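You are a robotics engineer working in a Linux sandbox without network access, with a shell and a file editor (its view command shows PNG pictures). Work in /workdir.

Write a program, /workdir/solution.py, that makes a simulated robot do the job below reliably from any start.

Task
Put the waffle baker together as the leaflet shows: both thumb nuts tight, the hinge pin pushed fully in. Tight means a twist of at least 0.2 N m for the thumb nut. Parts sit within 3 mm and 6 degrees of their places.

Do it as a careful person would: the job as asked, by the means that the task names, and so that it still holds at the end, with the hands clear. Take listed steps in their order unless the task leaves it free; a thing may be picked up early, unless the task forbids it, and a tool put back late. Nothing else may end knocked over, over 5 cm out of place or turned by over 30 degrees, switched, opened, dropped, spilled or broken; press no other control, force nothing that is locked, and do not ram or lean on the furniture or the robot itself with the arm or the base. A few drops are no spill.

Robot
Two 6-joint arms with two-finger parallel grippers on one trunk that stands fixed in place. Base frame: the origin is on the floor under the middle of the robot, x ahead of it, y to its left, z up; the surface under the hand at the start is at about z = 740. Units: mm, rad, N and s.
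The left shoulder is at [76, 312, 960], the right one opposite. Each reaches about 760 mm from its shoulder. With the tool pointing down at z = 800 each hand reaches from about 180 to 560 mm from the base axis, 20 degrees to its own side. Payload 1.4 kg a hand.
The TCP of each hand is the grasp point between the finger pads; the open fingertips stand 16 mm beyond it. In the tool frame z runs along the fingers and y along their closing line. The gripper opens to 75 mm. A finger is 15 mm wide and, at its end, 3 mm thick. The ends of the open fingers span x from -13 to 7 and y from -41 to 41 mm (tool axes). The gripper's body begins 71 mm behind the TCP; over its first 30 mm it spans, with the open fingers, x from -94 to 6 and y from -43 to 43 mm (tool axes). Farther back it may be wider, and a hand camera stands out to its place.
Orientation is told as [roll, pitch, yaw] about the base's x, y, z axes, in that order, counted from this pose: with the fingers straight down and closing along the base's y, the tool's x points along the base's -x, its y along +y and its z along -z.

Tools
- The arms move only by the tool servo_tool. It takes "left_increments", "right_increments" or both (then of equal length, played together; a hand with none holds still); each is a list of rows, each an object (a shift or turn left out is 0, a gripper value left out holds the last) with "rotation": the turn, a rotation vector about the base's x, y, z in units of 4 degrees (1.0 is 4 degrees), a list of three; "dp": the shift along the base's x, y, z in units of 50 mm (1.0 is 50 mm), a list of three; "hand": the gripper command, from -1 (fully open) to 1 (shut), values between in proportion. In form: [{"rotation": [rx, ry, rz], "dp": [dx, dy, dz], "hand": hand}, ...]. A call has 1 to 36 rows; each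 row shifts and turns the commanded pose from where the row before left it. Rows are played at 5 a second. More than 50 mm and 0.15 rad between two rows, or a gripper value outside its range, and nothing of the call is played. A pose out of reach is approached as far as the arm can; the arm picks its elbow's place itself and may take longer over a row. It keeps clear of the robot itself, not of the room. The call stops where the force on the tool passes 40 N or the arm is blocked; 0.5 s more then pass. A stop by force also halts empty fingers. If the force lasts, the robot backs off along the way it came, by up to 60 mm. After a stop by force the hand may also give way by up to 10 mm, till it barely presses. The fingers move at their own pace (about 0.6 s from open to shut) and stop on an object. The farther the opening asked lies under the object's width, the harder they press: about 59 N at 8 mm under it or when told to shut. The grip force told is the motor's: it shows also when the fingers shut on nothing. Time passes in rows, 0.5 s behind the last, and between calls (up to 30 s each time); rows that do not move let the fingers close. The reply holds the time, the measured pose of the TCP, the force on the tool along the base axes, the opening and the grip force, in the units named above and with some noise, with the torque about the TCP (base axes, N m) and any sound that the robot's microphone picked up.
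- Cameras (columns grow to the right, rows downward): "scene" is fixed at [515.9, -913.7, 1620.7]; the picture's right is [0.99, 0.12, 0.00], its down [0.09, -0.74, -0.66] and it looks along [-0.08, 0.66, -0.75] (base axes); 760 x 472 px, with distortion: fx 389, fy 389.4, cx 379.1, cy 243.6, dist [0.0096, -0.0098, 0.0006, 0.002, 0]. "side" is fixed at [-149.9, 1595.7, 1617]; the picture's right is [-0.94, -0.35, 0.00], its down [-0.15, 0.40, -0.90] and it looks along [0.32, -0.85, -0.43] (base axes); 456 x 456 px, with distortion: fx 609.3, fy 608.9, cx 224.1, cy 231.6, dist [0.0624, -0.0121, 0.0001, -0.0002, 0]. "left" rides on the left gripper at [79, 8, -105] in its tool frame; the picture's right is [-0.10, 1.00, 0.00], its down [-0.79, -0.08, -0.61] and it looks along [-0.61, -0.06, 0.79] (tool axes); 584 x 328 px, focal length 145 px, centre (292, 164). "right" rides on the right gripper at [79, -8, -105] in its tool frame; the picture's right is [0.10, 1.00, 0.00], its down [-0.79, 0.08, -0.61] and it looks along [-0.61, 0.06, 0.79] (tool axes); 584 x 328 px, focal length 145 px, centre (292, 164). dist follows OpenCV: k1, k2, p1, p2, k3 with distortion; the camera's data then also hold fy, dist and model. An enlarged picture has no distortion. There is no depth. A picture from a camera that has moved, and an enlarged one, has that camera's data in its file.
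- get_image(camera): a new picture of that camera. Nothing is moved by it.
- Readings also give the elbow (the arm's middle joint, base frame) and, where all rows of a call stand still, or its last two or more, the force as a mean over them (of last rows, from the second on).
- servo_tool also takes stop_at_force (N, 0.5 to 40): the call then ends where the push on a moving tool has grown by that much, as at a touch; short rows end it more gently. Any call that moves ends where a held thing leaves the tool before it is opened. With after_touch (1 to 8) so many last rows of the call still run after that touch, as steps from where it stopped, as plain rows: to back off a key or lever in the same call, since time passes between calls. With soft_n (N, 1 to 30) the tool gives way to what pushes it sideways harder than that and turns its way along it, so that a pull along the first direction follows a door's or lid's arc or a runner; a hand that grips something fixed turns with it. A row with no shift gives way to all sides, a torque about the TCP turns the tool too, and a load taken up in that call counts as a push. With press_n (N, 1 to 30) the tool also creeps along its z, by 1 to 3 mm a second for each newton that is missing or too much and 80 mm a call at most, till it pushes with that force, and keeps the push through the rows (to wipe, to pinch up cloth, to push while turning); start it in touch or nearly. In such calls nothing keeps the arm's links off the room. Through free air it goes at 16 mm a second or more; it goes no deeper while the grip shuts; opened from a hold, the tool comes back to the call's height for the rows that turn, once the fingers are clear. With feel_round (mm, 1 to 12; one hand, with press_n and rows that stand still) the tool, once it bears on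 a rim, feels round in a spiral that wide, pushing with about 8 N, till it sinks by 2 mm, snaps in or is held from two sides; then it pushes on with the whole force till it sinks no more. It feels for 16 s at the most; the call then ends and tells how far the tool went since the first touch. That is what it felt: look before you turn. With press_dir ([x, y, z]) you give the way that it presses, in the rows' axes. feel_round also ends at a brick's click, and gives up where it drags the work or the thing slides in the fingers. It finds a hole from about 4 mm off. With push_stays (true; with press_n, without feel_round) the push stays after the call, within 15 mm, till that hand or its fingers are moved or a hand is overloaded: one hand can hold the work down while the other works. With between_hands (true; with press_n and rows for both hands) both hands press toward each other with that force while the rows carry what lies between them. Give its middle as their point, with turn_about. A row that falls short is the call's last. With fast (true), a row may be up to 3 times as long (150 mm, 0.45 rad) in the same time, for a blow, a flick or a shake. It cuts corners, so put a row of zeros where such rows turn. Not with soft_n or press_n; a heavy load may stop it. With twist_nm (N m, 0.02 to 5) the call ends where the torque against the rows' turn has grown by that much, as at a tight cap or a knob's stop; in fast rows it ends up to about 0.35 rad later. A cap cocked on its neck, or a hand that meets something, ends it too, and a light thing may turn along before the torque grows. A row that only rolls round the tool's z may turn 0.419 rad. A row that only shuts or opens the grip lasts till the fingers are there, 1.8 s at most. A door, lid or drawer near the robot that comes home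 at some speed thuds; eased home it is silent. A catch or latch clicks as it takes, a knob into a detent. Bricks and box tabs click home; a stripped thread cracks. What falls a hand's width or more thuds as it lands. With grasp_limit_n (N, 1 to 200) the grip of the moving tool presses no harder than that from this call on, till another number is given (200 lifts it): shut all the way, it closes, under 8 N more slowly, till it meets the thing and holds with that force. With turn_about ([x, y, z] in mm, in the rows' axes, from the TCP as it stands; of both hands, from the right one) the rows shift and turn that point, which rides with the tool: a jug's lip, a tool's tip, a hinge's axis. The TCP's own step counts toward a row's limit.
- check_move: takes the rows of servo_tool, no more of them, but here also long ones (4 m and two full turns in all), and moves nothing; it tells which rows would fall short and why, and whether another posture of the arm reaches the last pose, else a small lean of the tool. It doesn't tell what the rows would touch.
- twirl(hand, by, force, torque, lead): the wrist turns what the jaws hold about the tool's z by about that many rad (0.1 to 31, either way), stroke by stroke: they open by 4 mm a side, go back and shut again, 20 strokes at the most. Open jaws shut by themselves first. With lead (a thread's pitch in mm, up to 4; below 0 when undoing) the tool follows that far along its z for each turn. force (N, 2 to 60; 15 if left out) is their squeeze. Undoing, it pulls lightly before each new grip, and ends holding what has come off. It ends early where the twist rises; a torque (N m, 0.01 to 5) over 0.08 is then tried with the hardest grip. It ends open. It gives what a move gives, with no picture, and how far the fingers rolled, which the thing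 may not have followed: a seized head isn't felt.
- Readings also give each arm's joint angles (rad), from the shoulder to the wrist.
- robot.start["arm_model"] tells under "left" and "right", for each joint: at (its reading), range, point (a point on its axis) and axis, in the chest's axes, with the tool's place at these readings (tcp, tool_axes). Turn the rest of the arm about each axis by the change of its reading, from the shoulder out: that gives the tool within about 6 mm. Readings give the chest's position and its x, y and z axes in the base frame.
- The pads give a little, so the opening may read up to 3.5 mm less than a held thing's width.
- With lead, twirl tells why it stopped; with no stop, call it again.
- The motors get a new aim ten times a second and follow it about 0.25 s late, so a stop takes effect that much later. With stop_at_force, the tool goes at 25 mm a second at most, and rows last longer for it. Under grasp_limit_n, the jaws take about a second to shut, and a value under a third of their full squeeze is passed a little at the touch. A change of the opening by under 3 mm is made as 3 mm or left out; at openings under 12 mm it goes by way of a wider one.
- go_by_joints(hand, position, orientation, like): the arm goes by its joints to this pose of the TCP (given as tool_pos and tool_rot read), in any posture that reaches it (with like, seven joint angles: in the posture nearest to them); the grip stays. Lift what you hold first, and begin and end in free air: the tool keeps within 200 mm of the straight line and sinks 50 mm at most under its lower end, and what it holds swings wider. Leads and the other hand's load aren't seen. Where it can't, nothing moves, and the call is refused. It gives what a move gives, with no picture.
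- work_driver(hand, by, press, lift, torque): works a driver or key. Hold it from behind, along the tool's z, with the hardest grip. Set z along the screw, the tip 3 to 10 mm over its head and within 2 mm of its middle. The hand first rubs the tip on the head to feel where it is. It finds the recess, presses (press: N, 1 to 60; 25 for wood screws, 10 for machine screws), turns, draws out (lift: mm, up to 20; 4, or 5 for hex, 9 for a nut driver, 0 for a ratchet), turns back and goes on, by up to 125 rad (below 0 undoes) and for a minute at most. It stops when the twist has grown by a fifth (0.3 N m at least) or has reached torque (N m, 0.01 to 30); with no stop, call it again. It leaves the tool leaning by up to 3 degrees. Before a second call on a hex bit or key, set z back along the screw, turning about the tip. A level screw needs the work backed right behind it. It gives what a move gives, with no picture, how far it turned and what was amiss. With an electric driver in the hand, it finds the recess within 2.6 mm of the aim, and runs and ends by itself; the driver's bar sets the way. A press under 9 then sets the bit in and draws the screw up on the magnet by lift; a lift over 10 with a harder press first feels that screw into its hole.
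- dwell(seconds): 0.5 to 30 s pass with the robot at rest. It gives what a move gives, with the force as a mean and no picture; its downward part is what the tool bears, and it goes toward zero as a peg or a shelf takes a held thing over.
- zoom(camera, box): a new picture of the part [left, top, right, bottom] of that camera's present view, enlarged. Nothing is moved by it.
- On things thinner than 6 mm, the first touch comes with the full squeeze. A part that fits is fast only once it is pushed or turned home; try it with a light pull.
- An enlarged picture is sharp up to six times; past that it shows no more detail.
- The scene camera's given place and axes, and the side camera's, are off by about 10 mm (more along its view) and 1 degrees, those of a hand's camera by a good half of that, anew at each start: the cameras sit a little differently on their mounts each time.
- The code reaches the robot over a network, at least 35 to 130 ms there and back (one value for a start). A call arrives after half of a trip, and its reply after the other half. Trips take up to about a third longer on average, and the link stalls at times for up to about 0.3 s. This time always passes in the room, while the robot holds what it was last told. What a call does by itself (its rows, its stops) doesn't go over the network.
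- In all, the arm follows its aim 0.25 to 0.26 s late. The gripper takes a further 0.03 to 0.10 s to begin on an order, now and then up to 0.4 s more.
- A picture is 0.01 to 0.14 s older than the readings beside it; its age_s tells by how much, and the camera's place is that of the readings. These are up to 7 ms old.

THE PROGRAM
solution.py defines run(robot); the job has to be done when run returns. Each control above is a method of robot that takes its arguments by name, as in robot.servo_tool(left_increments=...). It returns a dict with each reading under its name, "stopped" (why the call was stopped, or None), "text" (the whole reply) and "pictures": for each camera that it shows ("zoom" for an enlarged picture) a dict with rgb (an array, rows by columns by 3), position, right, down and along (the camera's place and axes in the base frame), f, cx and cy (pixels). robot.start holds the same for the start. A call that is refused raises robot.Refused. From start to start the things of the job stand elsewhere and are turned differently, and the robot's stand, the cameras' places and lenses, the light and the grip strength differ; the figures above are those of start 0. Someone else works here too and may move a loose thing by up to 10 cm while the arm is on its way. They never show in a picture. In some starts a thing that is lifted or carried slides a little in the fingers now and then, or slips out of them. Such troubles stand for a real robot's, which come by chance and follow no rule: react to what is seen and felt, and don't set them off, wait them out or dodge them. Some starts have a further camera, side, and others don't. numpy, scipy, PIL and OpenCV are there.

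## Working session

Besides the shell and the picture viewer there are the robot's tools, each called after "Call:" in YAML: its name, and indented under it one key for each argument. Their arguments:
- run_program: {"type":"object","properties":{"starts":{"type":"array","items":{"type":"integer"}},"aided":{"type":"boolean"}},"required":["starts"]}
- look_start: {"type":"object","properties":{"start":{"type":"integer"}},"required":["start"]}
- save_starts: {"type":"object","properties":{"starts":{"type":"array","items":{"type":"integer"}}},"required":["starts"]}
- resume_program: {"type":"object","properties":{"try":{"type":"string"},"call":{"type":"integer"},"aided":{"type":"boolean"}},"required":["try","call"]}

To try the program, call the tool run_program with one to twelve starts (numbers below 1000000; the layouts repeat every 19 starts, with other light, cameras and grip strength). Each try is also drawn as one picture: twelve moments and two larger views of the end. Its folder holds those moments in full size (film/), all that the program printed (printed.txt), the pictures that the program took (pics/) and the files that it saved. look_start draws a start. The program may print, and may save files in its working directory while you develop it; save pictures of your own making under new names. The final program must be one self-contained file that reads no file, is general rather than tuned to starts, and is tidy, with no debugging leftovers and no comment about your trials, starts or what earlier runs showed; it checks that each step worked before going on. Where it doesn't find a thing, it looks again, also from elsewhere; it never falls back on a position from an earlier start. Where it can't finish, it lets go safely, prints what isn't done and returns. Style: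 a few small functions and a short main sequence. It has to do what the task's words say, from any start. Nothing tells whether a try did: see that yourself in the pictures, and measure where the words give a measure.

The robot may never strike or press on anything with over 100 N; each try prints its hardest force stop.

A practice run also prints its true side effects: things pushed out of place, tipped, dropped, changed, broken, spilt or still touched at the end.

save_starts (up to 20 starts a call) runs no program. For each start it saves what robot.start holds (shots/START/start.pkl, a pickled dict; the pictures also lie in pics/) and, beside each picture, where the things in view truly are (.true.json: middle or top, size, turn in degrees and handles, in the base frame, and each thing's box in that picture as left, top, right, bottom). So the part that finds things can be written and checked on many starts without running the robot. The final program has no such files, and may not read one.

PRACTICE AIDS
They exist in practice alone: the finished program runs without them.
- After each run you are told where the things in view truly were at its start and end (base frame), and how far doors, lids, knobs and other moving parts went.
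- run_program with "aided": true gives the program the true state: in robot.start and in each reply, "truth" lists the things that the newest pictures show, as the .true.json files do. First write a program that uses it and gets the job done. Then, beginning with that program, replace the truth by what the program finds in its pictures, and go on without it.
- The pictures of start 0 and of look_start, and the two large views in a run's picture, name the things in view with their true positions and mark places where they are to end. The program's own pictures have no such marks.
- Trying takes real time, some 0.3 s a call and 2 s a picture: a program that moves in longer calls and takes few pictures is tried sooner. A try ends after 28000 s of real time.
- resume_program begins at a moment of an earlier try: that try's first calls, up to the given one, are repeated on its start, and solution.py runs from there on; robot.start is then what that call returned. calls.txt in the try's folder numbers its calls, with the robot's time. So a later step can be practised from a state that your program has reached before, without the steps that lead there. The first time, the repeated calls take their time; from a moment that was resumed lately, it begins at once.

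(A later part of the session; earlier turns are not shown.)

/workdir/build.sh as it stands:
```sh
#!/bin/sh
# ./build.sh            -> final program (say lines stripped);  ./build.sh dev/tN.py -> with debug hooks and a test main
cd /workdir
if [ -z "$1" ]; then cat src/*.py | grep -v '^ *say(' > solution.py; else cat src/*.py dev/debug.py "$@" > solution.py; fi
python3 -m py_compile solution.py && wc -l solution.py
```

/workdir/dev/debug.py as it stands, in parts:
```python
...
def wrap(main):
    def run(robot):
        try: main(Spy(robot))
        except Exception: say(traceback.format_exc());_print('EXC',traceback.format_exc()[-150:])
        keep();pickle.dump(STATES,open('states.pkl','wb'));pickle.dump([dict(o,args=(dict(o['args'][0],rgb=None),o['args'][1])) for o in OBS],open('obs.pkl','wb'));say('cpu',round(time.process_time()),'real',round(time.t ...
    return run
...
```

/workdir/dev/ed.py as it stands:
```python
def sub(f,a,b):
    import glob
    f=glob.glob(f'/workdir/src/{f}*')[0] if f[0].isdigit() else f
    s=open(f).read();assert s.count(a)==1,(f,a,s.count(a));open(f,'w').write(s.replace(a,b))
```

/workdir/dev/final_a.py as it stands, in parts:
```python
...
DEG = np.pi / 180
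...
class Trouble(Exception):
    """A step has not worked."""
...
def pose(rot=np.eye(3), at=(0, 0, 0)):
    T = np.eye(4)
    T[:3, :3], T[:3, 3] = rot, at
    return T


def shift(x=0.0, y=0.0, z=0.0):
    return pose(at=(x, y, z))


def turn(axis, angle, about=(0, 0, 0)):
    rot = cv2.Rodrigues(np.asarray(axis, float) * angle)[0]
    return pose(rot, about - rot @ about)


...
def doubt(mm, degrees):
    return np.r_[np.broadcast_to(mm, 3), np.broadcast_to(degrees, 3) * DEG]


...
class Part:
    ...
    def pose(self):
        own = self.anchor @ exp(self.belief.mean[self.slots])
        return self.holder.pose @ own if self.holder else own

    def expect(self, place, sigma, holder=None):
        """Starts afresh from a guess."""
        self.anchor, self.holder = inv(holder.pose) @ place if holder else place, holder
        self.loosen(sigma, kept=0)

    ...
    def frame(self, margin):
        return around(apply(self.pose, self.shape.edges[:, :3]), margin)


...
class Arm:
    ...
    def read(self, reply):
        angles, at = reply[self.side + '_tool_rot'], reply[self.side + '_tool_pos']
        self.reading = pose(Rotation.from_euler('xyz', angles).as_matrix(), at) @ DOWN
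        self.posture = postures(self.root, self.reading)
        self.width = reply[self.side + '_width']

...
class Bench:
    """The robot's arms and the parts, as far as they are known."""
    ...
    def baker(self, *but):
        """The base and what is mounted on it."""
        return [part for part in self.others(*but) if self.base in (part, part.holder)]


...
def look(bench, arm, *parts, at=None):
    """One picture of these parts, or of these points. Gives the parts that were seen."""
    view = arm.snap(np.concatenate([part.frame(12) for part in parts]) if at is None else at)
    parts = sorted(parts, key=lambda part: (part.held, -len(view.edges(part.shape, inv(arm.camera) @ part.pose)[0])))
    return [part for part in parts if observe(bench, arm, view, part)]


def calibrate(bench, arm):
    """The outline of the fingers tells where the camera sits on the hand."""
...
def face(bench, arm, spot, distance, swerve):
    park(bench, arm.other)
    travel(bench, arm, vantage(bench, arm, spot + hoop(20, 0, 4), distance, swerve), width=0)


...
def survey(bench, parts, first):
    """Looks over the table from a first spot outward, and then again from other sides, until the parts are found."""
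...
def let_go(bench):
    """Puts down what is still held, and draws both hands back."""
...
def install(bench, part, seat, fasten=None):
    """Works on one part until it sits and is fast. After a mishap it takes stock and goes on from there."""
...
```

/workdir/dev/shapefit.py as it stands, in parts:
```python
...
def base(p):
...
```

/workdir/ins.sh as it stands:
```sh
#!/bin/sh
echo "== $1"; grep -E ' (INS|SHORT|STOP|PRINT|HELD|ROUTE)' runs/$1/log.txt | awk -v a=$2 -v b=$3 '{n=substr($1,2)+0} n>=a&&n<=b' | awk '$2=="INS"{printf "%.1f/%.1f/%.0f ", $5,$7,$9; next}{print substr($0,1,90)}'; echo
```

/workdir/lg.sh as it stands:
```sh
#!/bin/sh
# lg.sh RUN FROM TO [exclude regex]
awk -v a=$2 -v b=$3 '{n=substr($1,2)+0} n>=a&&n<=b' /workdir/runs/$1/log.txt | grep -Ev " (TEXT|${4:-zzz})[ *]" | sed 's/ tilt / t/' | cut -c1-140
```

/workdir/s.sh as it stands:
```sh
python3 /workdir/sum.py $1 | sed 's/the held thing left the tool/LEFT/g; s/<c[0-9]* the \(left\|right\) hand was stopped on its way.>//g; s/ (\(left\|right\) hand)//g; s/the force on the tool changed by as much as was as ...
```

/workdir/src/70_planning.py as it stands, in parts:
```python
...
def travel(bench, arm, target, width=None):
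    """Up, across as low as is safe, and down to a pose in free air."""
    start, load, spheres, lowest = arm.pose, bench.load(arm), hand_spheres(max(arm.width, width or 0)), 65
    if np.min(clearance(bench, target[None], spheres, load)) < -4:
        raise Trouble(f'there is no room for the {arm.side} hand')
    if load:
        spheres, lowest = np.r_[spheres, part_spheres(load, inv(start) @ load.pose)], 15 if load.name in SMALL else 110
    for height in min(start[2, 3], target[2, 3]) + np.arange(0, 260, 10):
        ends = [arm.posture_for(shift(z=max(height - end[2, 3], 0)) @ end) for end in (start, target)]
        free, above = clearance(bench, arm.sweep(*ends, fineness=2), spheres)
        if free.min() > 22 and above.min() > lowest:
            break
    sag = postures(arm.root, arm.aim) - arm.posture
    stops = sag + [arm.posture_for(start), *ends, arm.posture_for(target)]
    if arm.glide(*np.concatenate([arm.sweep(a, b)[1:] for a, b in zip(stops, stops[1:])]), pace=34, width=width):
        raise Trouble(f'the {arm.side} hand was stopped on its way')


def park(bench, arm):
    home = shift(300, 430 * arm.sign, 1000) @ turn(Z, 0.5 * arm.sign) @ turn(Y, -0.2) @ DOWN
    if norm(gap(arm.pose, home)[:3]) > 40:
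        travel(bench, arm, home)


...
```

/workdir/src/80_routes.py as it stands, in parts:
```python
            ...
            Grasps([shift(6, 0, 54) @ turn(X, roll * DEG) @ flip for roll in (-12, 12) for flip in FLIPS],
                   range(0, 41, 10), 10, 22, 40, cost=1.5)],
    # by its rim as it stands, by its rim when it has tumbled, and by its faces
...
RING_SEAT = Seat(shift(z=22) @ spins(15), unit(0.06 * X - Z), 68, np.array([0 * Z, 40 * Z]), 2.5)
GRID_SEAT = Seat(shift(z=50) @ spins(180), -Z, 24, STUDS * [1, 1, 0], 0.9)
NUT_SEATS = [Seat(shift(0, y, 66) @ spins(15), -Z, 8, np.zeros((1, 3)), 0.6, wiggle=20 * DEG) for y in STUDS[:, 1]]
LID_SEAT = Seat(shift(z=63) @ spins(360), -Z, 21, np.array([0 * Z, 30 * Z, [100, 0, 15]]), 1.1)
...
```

Call:
run_program:
  starts: [20425,1368]

```text
start 20425: the program ran to its end; ended at 907 s after 514 calls; force stops 0; side effects: none; picture: runs/036_start20425/film.png
truly, at the start (base frame, mm): waffle baker base middle [512.0, -29.0, 784.0], turned -96.0 degrees; drip ring middle [553.0, 239.0, 750.0], turned 163.0 degrees; waffle grid middle [514.0, -516.0, 749.0], turned 127.0 degrees; waffle baker lid middle [503.0, -263.0, 770.0], turned -5.0 degrees; hinge pin middle [375.0, 512.0, 747.0], turned -7.0 degrees; thumb nut middle [311.0, 72.0, 749.0], turned 34.0 degrees; thumb nut middle [339.0, 303.0, 757.0], turned 85.0 degrees; small parts board middle [364.0, 351.0, 748.0], turned -88.0 degrees
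truly, at the end (base frame, mm): waffle baker base middle [512.0, -29.0, 784.0], turned -96.0 degrees; drip ring middle [528.0, -31.0, 772.0], turned 111.0 degrees; waffle grid middle [527.0, -30.0, 799.0], turned 84.0 degrees; waffle baker lid middle [544.0, -32.0, 833.0], turned -95.0 degrees; hinge pin middle [623.0, -50.0, 817.0], turned -96.0 degrees; thumb nut middle [518.0, -130.0, 809.0], turned -7.0 degrees; thumb nut middle [537.0, 69.0, 809.0], turned 95.0 degrees; small parts board middle [364.0, 351.0, 748.0], turned -88.0 degrees; letter l tile middle [341.0, -743.0, 775.0], turned -96.0 degrees; letter f tile middle [410.0, -750.0, 775.0], turned -96.0 degrees; letter l tile middle [335.0, -798.0, 775.0], turned -96.0 degrees; letter a tile middle [480.0, -757.0, 775.0], turned -96.0 degrees; letter h tile middle [404.0, -805.0, 775.0], turned -96.0 degrees
The waffle baker is together.

start 1368: the program ran to its end; ended at 1067 s after 607 calls; force stops 0; side effects: none; picture: runs/036_start1368/film.png
truly, at the start (base frame, mm): waffle baker base middle [512.0, -29.0, 784.0], turned -96.0 degrees; drip ring middle [553.0, 239.0, 750.0], turned 163.0 degrees; waffle grid middle [515.0, -516.0, 749.0], turned 127.0 degrees; waffle baker lid middle [503.0, -263.0, 770.0], turned -5.0 degrees; hinge pin middle [375.0, 512.0, 747.0], turned -6.0 degrees; thumb nut middle [311.0, 72.0, 749.0], turned 34.0 degrees; thumb nut middle [339.0, 303.0, 757.0], turned 85.0 degrees; small parts board middle [364.0, 351.0, 748.0], turned -88.0 degrees; letter l tile middle [341.0, -742.0, 775.0], turned -96.0 degrees; letter f tile middle [410.0, -750.0, 775.0], turned -96.0 degrees; letter l tile middle [335.0, -798.0, 775.0], turned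 -96.0 degrees; letter a tile middle [480.0, -757.0, 775.0], turned -96.0 degrees; letter h tile middle [405.0, -805.0, 775.0], turned -96.0 degrees; tile holder middle [405.0, -805.0, 749.0], turned -96.0 degrees
truly, at the end (base frame, mm): waffle baker base middle [512.0, -29.0, 784.0], turned -96.0 degrees; drip ring middle [527.0, -30.0, 772.0], turned 111.0 degrees; waffle grid middle [528.0, -30.0, 799.0], turned 84.0 degrees; waffle baker lid middle [543.0, -33.0, 833.0], turned -96.0 degrees; hinge pin middle [623.0, -50.0, 817.0], turned -96.0 degrees; thumb nut middle [518.0, -130.0, 809.0], turned 3.0 degrees; thumb nut middle [537.0, 69.0, 809.0], turned 113.0 degrees; small parts board middle [364.0, 351.0, 748.0], turned -88.0 degrees; letter l tile middle [341.0, -742.0, 775.0], turned -96.0 degrees; letter f tile middle [410.0, -750.0, 775.0], turned -96.0 degrees; letter l tile middle [335.0, -798.0, 775.0], turned -96.0 degrees; letter a tile middle [480.0, -757.0, 775.0], turned -96.0 degrees; letter h tile middle [405.0, -805.0, 775.0], turned -96.0 degrees
Mishap: the right hand was stopped on its way.
Mishap: the right hand was stopped on its way.
Mishap: the right hand was stopped on its way.
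Mishap: the right hand was stopped on its way.
Mishap: the lid is not where it was.
The waffle baker is together.
```

```bash
cd /workdir && ./s.sh 036 | cut -c1-900; grep -E 'STOP|SHORT' runs/036_start1368/log.txt | cut -c1-200; tail -5 runs/035_start20425/calls.txt | cut -c1-200; cat dev/full.py; sed -n 1,200p dev/debug.py | cut -c1-200 | head -110
```

```text
036_start1368: | c50 RING l i11 d0.1 p4 s(0.1,0.5) | c102 GRID r <c114 row 4: LEFT>  | c123 GRID r <c134 row 3: LEFT>  | c143 GRID r <c153 row 5: LEFT>  | c162 GRID r i12 d-0.0 p3 s(-0.0,0.7) | c219 NUT l | c241 NUT l i11 d0.1 p1 s(-0.2,0.5) screw l21 t18 | c344 NUT r i10 d0.1 p1 s(0.1,0.1) screw r20 t19 | c444 LID r <c458 row 5: LEFT>  | c467 LID r <c469 the lid is not where it was.> | c478 LID r i10 d0.6 p3 s(0.6,1.3) | c529 PIN l | c548 PIN r i10 d0.6 p1 s(1.3,1.0) h(-0.1,0.2) <c606 together.> [c607 cpu138 real1104 pics255 clk1066]
036_start20425: | c50 RING l i10 d0.0 p4 s(0.1,0.1) | c101 GRID r i14 d0.0 p1 s(0.1,1.5) | c164 NUT l | c182 NUT l i8 d0.2 p1 s(-0.2,0.4) screw l21 t18 | c274 NUT r i11 d0.4 p2 s(0.0,0.2) screw r20 t19 | c380 LID r i11 d0.5 p2 s(0.3,0.7) | c433 PIN l | c452 PIN r i10 d0.2 p1 s(0.8,0.5) h(-0.0,0.1) <c513 together.> [c514 cpu117 real992 pics227 clk907]
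c114 STOP stopped in row 4 (right hand): the held thing left the tool; the commanded pose is now the measured one
c134 STOP stopped in row 3 (right hand): the held thing left the tool; the commanded pose is now the measured one
c153 STOP stopped in row 5 (right hand): the held thing left the tool; the commanded pose is now the measured one
c336 STOP stopped in row 11 (left hand): the torque grew by the amount asked; the commanded pose is now the measured one
c339 STOP stopped in row 3 (left hand): the torque grew by the amount asked; the commanded pose is now the measured one
c342 STOP stopped in row 3 (left hand): the torque grew by the amount asked; the commanded pose is now the measured one
c436 STOP stopped in row 14 (right hand): the torque grew by the amount asked; the commanded pose is now the measured one
c439 STOP stopped in row 2 (right hand): the torque grew by the amount asked; the commanded pose is now the measured one
c442 STOP stopped in row 3 (right hand): the torque grew by the amount asked; the commanded pose is now the measured one
c458 STOP stopped in row 5 (right hand): the held thing left the tool; the commanded pose is now the measured one
455 918.2 s servo_tool
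456 918.3 s zoom
457 921.5 s servo_tool
458 921.6 s zoom
459 926.0 s servo_tool

run=wrap(run)


# ================================================================ development hooks (not in the final program)
import pickle, time, traceback, os
np.set_printoptions(precision=1, suppress=True, linewidth=200)
NAMES={'waffle baker base':'base','drip ring':'ring','waffle grid':'grid','waffle baker lid':'lid','hinge pin':'pin','thumb nut':'nut','small parts board':'board'}
MIDDLE=dict(base=(-16,0,44.5),ring=(0,0,10),grid=(0,0,9),lid=(16,0,30.5),pin=(28,0,0),nut=(0,0,9.5),fingers=(0,0,0),board=(0,0,8))
class DBG: fits=[]; n=0; truth=[]; q=0; t0=time.time(); clock=0; calls=0; bench=None; raw=[]
import re
LOG=open('log.txt','w')
def say(*a):
    t=' '.join(f'{x:.2f}' if isinstance(x,float) else str(x) for x in a);t=re.sub(r'-?0\.(?=[ \]])','0',re.sub(r' +',' ',t).replace('[ ','[')).replace(' ]',']');t=re.sub(r'(\d)\.(?=[ \]])',r'\1',t)
    LOG.write(f'c{DBG.calls} {t}\n');LOG.flush()
_print=print
def print(*a): say('PRINT',*a);_print(*a)
class Spy:
    def __init__(s,r): s.r=r;s.start=r.start;s.Refused=r.Refused
    def __getattr__(s,k):
        def f(**kw):
            r=getattr(s.r,k)(**kw);DBG.calls+=1
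            if k in('zoom','get_image'): DBG.truth=r.get('truth') or []
            DBG.clock=r.get('clock',DBG.clock)
            if r.get('stopped'): say('STOP',r['stopped'][:150])
            if 'short by' in r['text']: say('SHORT',[l for l in r['text'].split('\n') if 'short by' in l])
            if k=='servo_tool':
                for l in r['text'].split('\n'):
                    if l and not l.startswith(('left','right','chest','clock','stopped')): say('TEXT',l,[k for k in r if not k.startswith(('left','right','chest'))])
            return r
        return f
STATES={}
def keep():
    b=DBG.bench
    STATES[DBG.calls]=dict(mean=b.belief.mean.copy(),cov=b.belief.cov.copy(),parts=[(p.anchor,p.holder and (p.holder.side if p.held else 'base')) for p in b.parts],arms=[(a.aim,a.mount) for a in b.arm
def restore(b,st):
    b.belief.mean[:]=st['mean'];b.belief.cov[:]=st['cov']
    for p,(a,h) in zip(b.parts,st['parts']): p.anchor=a;p.holder=h and getattr(b,h)
    for a,v in zip(b.arms,st['arms']): a.aim,a.mount=v
_rows=Arm.rows
def rows(self,*a,**k): keep();return _rows(self,*a,**k)
Arm.rows=rows
_fit=fit
def fit(view,shape,guess,spread,others=()):
    r=_fit(view,shape,guess,spread,others);DBG.fits=DBG.fits[-1:]+[(r,guess,spread,others)];return r
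_snap=Arm.snap
def snap(self,*a,**k):
    v=_snap(self,*a,**k);DBG.n+=1;v.no=DBG.n;v.im=np.ascontiguousarray(v.rgb[:,:,::-1]).copy();cv2.imwrite(f'o{v.no:03d}.jpg',v.im);return v
Arm.snap=snap
_View=View.__init__
def vinit(self,picture,hands): _View(self,picture,hands);self.args=({k:picture[k] for k in('rgb','f','cx','cy')},hands)
View.__init__=vinit
OBS=[]
def dots(view,shape,place,others,col):
    for p in view.pixels(apply(place,view.edges(shape,place,others)[0])): cv2.circle(view.im,tuple(np.round(p*16).astype(int)),16,col,-1,cv2.LINE_AA,4)
def e6(T): return np.r_[T[:3,3],Rotation.from_matrix(T[:3,:3]).as_euler('xyz',degrees=True)]
_observe=observe
def observe(bench,arm,view,part,*a,**k):
    DBG.fits=[];ok=_observe(bench,arm,view,part,*a,**k);wide=len(DBG.fits)>1 and DBG.fits[1][0][0]>max(DBG.fits[0][0][0],SEEN)+.05;(q,T,left),g,sp,oth=DBG.fits[int(wide)]
    OBS.append(dict(no=view.no,args=view.args,name=part.name,held=bool(part.holder),side=arm.side,q=q,T=T,g=g,sp=sp,cam=arm.camera,oth=[(p.name,w) for p,(_,w) in zip(bench.others(part),oth)]))
    dots(view,part.shape,T,oth,((0,255,0) if not part.held else (255,255,0)) if ok else (0,0,255));cv2.imwrite(f'o{view.no:03d}.jpg',view.im)
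    m=apply(part.pose,MIDDLE[part.name]);tr=[t for t in DBG.truth if NAMES.get(t['name'])==part.name];txt=''
    if tr:
        t=min(tr,key=lambda t:norm(t['centre']-m));txt=f"err {m-t['centre']} tilt {t['tilt']}"
    rel=inv(bench.base.pose)@part.pose if part.name not in('base','fingers') and bench.base.anchor is not None else part.pose
    say(f"o{view.no} {arm.side[0]} {part.name}{'*' if part.held else ''}{' WIDE' if wide else ''} q{q:.2f} n{len(view.edges(part.shape,T,oth)[0])} inn",log(inv(g)@T)*[1,1,1,57,57,57],'at',e6(rel),txt)
    return ok
_Bench=Bench.__init__
def binit(self,robot): _Bench(self,robot);DBG.bench=self
Bench.__init__=binit
def wrap(main):
    def run(robot):
        try: main(Spy(robot))
        except Exception: say(traceback.format_exc());_print('EXC',traceback.format_exc()[-150:])
        keep();pickle.dump(STATES,open('states.pkl','wb'));pickle.dump([dict(o,args=(dict(o['args'][0],rgb=None),o['args'][1])) for o in OBS],open('obs.pkl','wb'));say('cpu',round(time.process_time())
    return run
_read=Arm.read
def aread(self,reply): _read(self,reply);self.force=np.array(reply[self.side+'_wrist_force']);self.torque=np.array(reply[self.side+'_torque'])
Arm.read=aread
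import warnings;warnings.filterwarnings('ignore',message='Gimbal')
```

```bash
cd /workdir && ./lg.sh 036_start1368 100 178 | grep -E 'ROUTE|DOWN|GRIP|HELD|STOP|grid' | cut -c1-130
```

```text
c102 ROUTE grid right [-20.5 0 27.4 0 -20 0]
c105 o54 r grid q0.60 n456 inn [-0.3 -1.3 3.4 -0.2 0.2 -0.1] at [30.1 -486.2 -0.9 0.1 0 42.5] 
c108 o55 r grid q0.60 n424 inn [0.6 0.2 0.7 0 0.2 0] at [30.4 -486.2 -0.7 0.1 0.1 42.5] 
c110 DOWN [-1.3 -0.1 -0.6 0.2 0 -0.2] [0.8 -0.6 0.8]
c111 GRIP 3.40 [-1.3 -0.6 0.3 0.5 -0.2 -0.2] [-3.1 0.1 -0.6]
c113 o56 r grid* q0.59 n384 inn [0 -0.3 0.3 -0.4 0.3 -0.1] at [25.7 -485 18.2 0.9 1.1 42.4] 
c113 HELD 3.40 [1.4 -0.5 0 -0.2 -0.5 0.1]
c114 STOP stopped in row 4 (right hand): the held thing left the tool; the commanded pose is now the measured one
c121 o58 r grid q0.59 n504 inn [0.8 2.3 -1.2 0.1 0.3 -0.3] at [28.8 -487.1 -0.4 0 0 42.9] 
c123 o59 r grid q0.59 n505 inn [1.1 -0.2 0.1 -0.1 0.2 0.1] at [29.9 -486.7 -0.2 0 0 42.9] 
c123 ROUTE grid right [-20.5 0 27.4 0 -20 0]
c125 o60 r grid q0.61 n451 inn [1.9 -0.2 2.4 -0.3 0.2 0] at [30 -485.9 0.1 -0.1 0.1 42.9] 
c128 o61 r grid q0.62 n427 inn [-0.3 -0.1 0.1 -0.1 0.2 0] at [30 -485.9 0.2 -0.1 0.1 42.9] 
c130 DOWN [-0.1 -0.2 -2.4 -0.1 0 0] [-3.3 2.6 7.8]
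c131 GRIP 3.20 [-0.2 -0.5 -2.7 -0.1 0 0.1] [-4.4 2.4 5.7]
c133 o62 r grid* q0.60 n392 inn [-1.6 0 -0.6 -0.2 0.2 -0.4] at [25.4 -485.7 14.9 0.4 0.7 42.6] 
c133 HELD 3.20 [0.6 -0.5 3.3 0.4 -0.1 0.3]
c134 STOP stopped in row 3 (right hand): the held thing left the tool; the commanded pose is now the measured one
c141 o64 r grid q0.59 n504 inn [1.2 0.7 -0.8 0.1 0.3 -0.2] at [23.9 -488.5 0.4 -0.1 0 42.8] 
c143 o65 r grid q0.60 n505 inn [0.4 -0.5 0 0 0.2 -0.1] at [24.8 -488.4 0.6 -0.1 0.1 42.8] 
c143 ROUTE grid right [-20.5 0 27.4 0 -20 0]
c145 o66 r grid q0.61 n448 inn [2.2 0.8 2 -0.3 0.1 0.1] at [24.6 -487.2 0.8 -0.1 0.1 42.8] 
c147 o67 r grid q0.62 n426 inn [0.1 -0.2 0.1 -0.1 0.1 0] at [24.7 -487.1 0.9 -0.1 0.1 42.8] 
c149 DOWN [-0.4 -1.5 0.7 -0.2 0.2 0.2] [-3 1.7 1.2]
c150 GRIP 3.40 [-0.2 -1.6 0.6 -0.2 0.2 0.2] [-0.4 1.1 1.1]
c152 o68 r grid* q0.59 n382 inn [-0.6 -0.9 0.2 -0.1 0.2 -0.1] at [21 -485.8 20.7 0.5 0.7 42.7] 
c152 HELD 3.40 [0.8 -0.7 -0.8 0.4 0.1 0]
c153 STOP stopped in row 5 (right hand): the held thing left the tool; the commanded pose is now the measured one
c160 o70 r grid q0.59 n504 inn [0.8 2.4 -1.2 0.1 0.3 -0.1] at [28.2 -494.6 1 -0.2 0.1 42.9] 
c162 o71 r grid q0.59 n505 inn [0.1 0.5 0.1 0 0.2 0] at [28.6 -494.1 1.1 -0.2 0.1 42.9] 
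c162 ROUTE grid right [-20.5 0 27.4 0 -20 0]
c164 o72 r grid q0.63 n454 inn [1.5 0.7 1.7 -0.2 0.1 0.1] at [28.2 -493 1.3 -0.2 0.1 42.9] 
c168 o73 r grid q0.62 n426 inn [-0.8 -0.5 0.6 -0.1 0.1 -0.1] at [28.1 -493.1 1.3 -0.2 0.2 42.9] 
c172 DOWN [1 -0.7 -1.2 0.2 0.1 0.2] [-3.7 2.3 1.9]
c173 GRIP 3.20 [0.5 -1.3 -1.2 0.2 0.1 0] [0.7 0.7 0.6]
c175 o74 r grid* q0.59 n387 inn [-1.2 -0.6 0 -0.2 0.1 -0.1] at [22.5 -491.3 20.4 0.4 0.7 42.8] 
c175 HELD 3.20 [0.1 -0.8 1 0 0 0]
c177 o75 r grid* q0.58 n387 inn [-0.1 0 0 0 0 0] at [-2.8 2.1 93.4 0.2 0.8 0.3] 
```

```bash
cd /workdir && python3 - <<'EOF'
exec(open('/workdir/dev/ed.py').read())
sub('70', """        raise Trouble(f'the {arm.side} hand was stopped on its way')
""", """        raise Trouble((arm.reply['stopped'] or f'the {arm.side} hand fell short').split(';')[0])
""")
EOF
cat > dev/t12.py <<'EOF'

def run(robot):
    robot.start=dict(robot.start);robot.start['pictures']={s:robot.get_image(camera=s)['pictures'][s] for s in('left','right')}
    bench=Bench(robot)
    for arm in bench.arms: park(bench,arm);calibrate(bench,arm)
    bench.base.expect(shift(528,-30.7,740)@turn(Z,-6*DEG),doubt((3,3,.3),(.2,.2,1)))
    for q,seat in zip([bench.ring,bench.grid,*bench.nuts],[RING_SEAT,GRID_SEAT,*NUT_SEATS]): q.expect(bench.base.pose@shift(z=-5.8*(q.name=='nut'))@seat.goals[0],doubt(1,1),bench.base)
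    bench.base.expect(bench.base.pose,doubt((3,3,.3),(.2,.2,1)))
    for arm,sw in((bench.right,0),(bench.right,25),(bench.left,0),(bench.left,-25)):
        face(bench,arm,bench.base.pose[:3,3],420,sw);look(bench,arm,*bench.baker(),at=bench.base.frame(60))
    survey(bench,[bench.lid],(570,-330))
    install(bench,bench.lid,LID_SEAT)
    let_go(bench)
run=wrap(run)
EOF
./build.sh dev/t12.py
```

```text
1560 solution.py
```

Call:
resume_program:
  try: "035_start20425"
  call: 459

```text
start 20425: the program ran to its end; ended at 1023 s after 77 calls; force stops 0; side effects: none; picture: runs/037_start20425/film.png
truly, at the start (base frame, mm): waffle baker base middle [512.0, -29.0, 784.0], turned -96.0 degrees; drip ring middle [553.0, 239.0, 750.0], turned 163.0 degrees; waffle grid middle [514.0, -516.0, 749.0], turned 127.0 degrees; waffle baker lid middle [503.0, -263.0, 770.0], turned -5.0 degrees; hinge pin middle [375.0, 512.0, 747.0], turned -7.0 degrees; thumb nut middle [311.0, 72.0, 749.0], turned 34.0 degrees; thumb nut middle [339.0, 303.0, 757.0], turned 85.0 degrees; small parts board middle [364.0, 351.0, 748.0], turned -88.0 degrees
truly, at the end (base frame, mm): waffle baker base middle [512.0, -29.0, 784.0], turned -96.0 degrees; drip ring middle [529.0, -31.0, 772.0], turned 127.0 degrees; waffle grid middle [528.0, -32.0, 799.0], turned 84.0 degrees; waffle baker lid middle [543.0, -32.0, 833.0], turned -96.0 degrees; hinge pin middle [375.0, 512.0, 747.0], turned -7.0 degrees; thumb nut middle [518.0, -130.0, 809.0], turned -13.0 degrees; thumb nut middle [537.0, 69.0, 809.0], turned 84.0 degrees; small parts board middle [364.0, 351.0, 748.0], turned -88.0 degrees; letter l tile middle [341.0, -743.0, 775.0], turned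 -96.0 degrees; letter f tile middle [410.0, -750.0, 775.0], turned -96.0 degrees; letter l tile middle [335.0, -798.0, 775.0], turned -96.0 degrees; letter a tile middle [480.0, -757.0, 775.0], turned -96.0 degrees; letter h tile middle [404.0, -805.0, 775.0], turned -96.0 degrees
```

```bash
cd /workdir && ./lg.sh 037_start20425 0 178 | grep -E 'ROUTE|DOWN|GRIP|HELD|STOP|STAGE|SITS|r lid' | cut -c1-130 | head -16; ./ins.sh 037_start20425 0 100
```

```text
c22 o9 r lid q0.52 n233 inn [2.1 -4.5 -4 0.1 0.3 1.2] at [74.9 -299.4 -0.6 0 0.1 91] 
c24 o10 r lid q0.51 n227 inn [3.3 -2.1 -1.9 0 0.1 -0.2] at [74.4 -299.9 -0.5 0 0.2 90.7] 
c24 ROUTE lid right [0.8 1.4 60.6 -15.5 -39 9.9]
c26 o11 r lid q0.41 n160 inn [4.3 -1.5 1.1 -0.3 -0.7 0] at [74.3 -299.8 -0.5 0 0.2 90.7] 
c30 o12 r lid WIDE q0.37 n164 inn [2.7 -0.2 0.2 0.4 0.8 -0.1] at [74.5 -297.1 -0.5 0.3 0.9 90.6] 
c33 DOWN [0.1 -0.2 0.4 0 -0.1 0.2] [-3.7 0.6 0.5]
c34 GRIP 22.20 [0 -0.8 0.1 0 -0.1 0.3] [-1.4 1.4 0.6]
c36 o13 r lid* WIDE q0.37 n104 inn [-0.8 -10.2 1.3 -11 1.8 0.6] at [75.9 -302 15.5 -8.6 4.1 90.6] 
c36 HELD 20.00 [1.2 9.7 0.7 11.3 -1.9 -0.9]
c39 o14 r lid* q0.43 n105 inn [-0.2 -0.2 0.3 -0.1 -0.1 -0.2] at [-13.3 0.9 96.9 -0.5 3.1 1.9] 
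c43 o17 r lid* q0.44 n93 inn [-0.1 -0.1 0.2 0 -0.1 -0.1] at [-15.2 2.2 92.5 -0.5 3.8 1] 
c46 o19 r lid* q0.46 n93 inn [0 0.1 0.1 0.1 0 -0.1] at [-5 2.3 90.3 0 1.2 0.9] 
c49 o21 r lid* q0.43 n95 inn [0 0 -0.1 0 0.1 0] at [-2.5 0.3 89.3 -0.2 0.3 0.8] 
c52 o23 r lid* q0.45 n94 inn [-0.1 0 -0.1 0 0.1 0] at [-0.1 0.2 90.8 -0.1 0 0.4] 
c55 o25 r lid* q0.44 n94 inn [-0.1 0 -0.1 0 0.1 0] at [-0.6 -0.4 87.7 -0.1 0 0.4] 
c58 o27 r lid* q0.44 n97 inn [-0.1 0 -0.1 0 0.1 0.1] at [0.5 -0.4 84.3 -0.3 -0.1 -0.4] 
== 037_start20425
c24 ROUTE lid right [0.8 1.4 60.6 -15.5 -39 9.9]
c36 HELD 20.00 [1.2 9.7 0.7 11.3 -1.9 -0.9]
27.3/15.7/0 26.9/6.2/0 26.2/2.9/0 28.0/0.9/2 24.9/0.7/2 21.4/1.2/1 17.5/0.8/0 12.9/1.2/2 5.4/0.7/2 0.7/0.8/4 
```

```bash
cd /workdir && sed -i 's/range(0, 41, 10), 10, 22, 40, cost=1.5)/range(0, 41, 10), 10, 22.5, 40, cost=1.5)/' src/80_routes.py && ./build.sh dev/full.py; rm -rf dev/src_run037; cp -r src dev/src_run037; df -h /workdir | tail -1
```

```text
1548 solution.py
/dev/vda        252G   11G   72G  13% /
```

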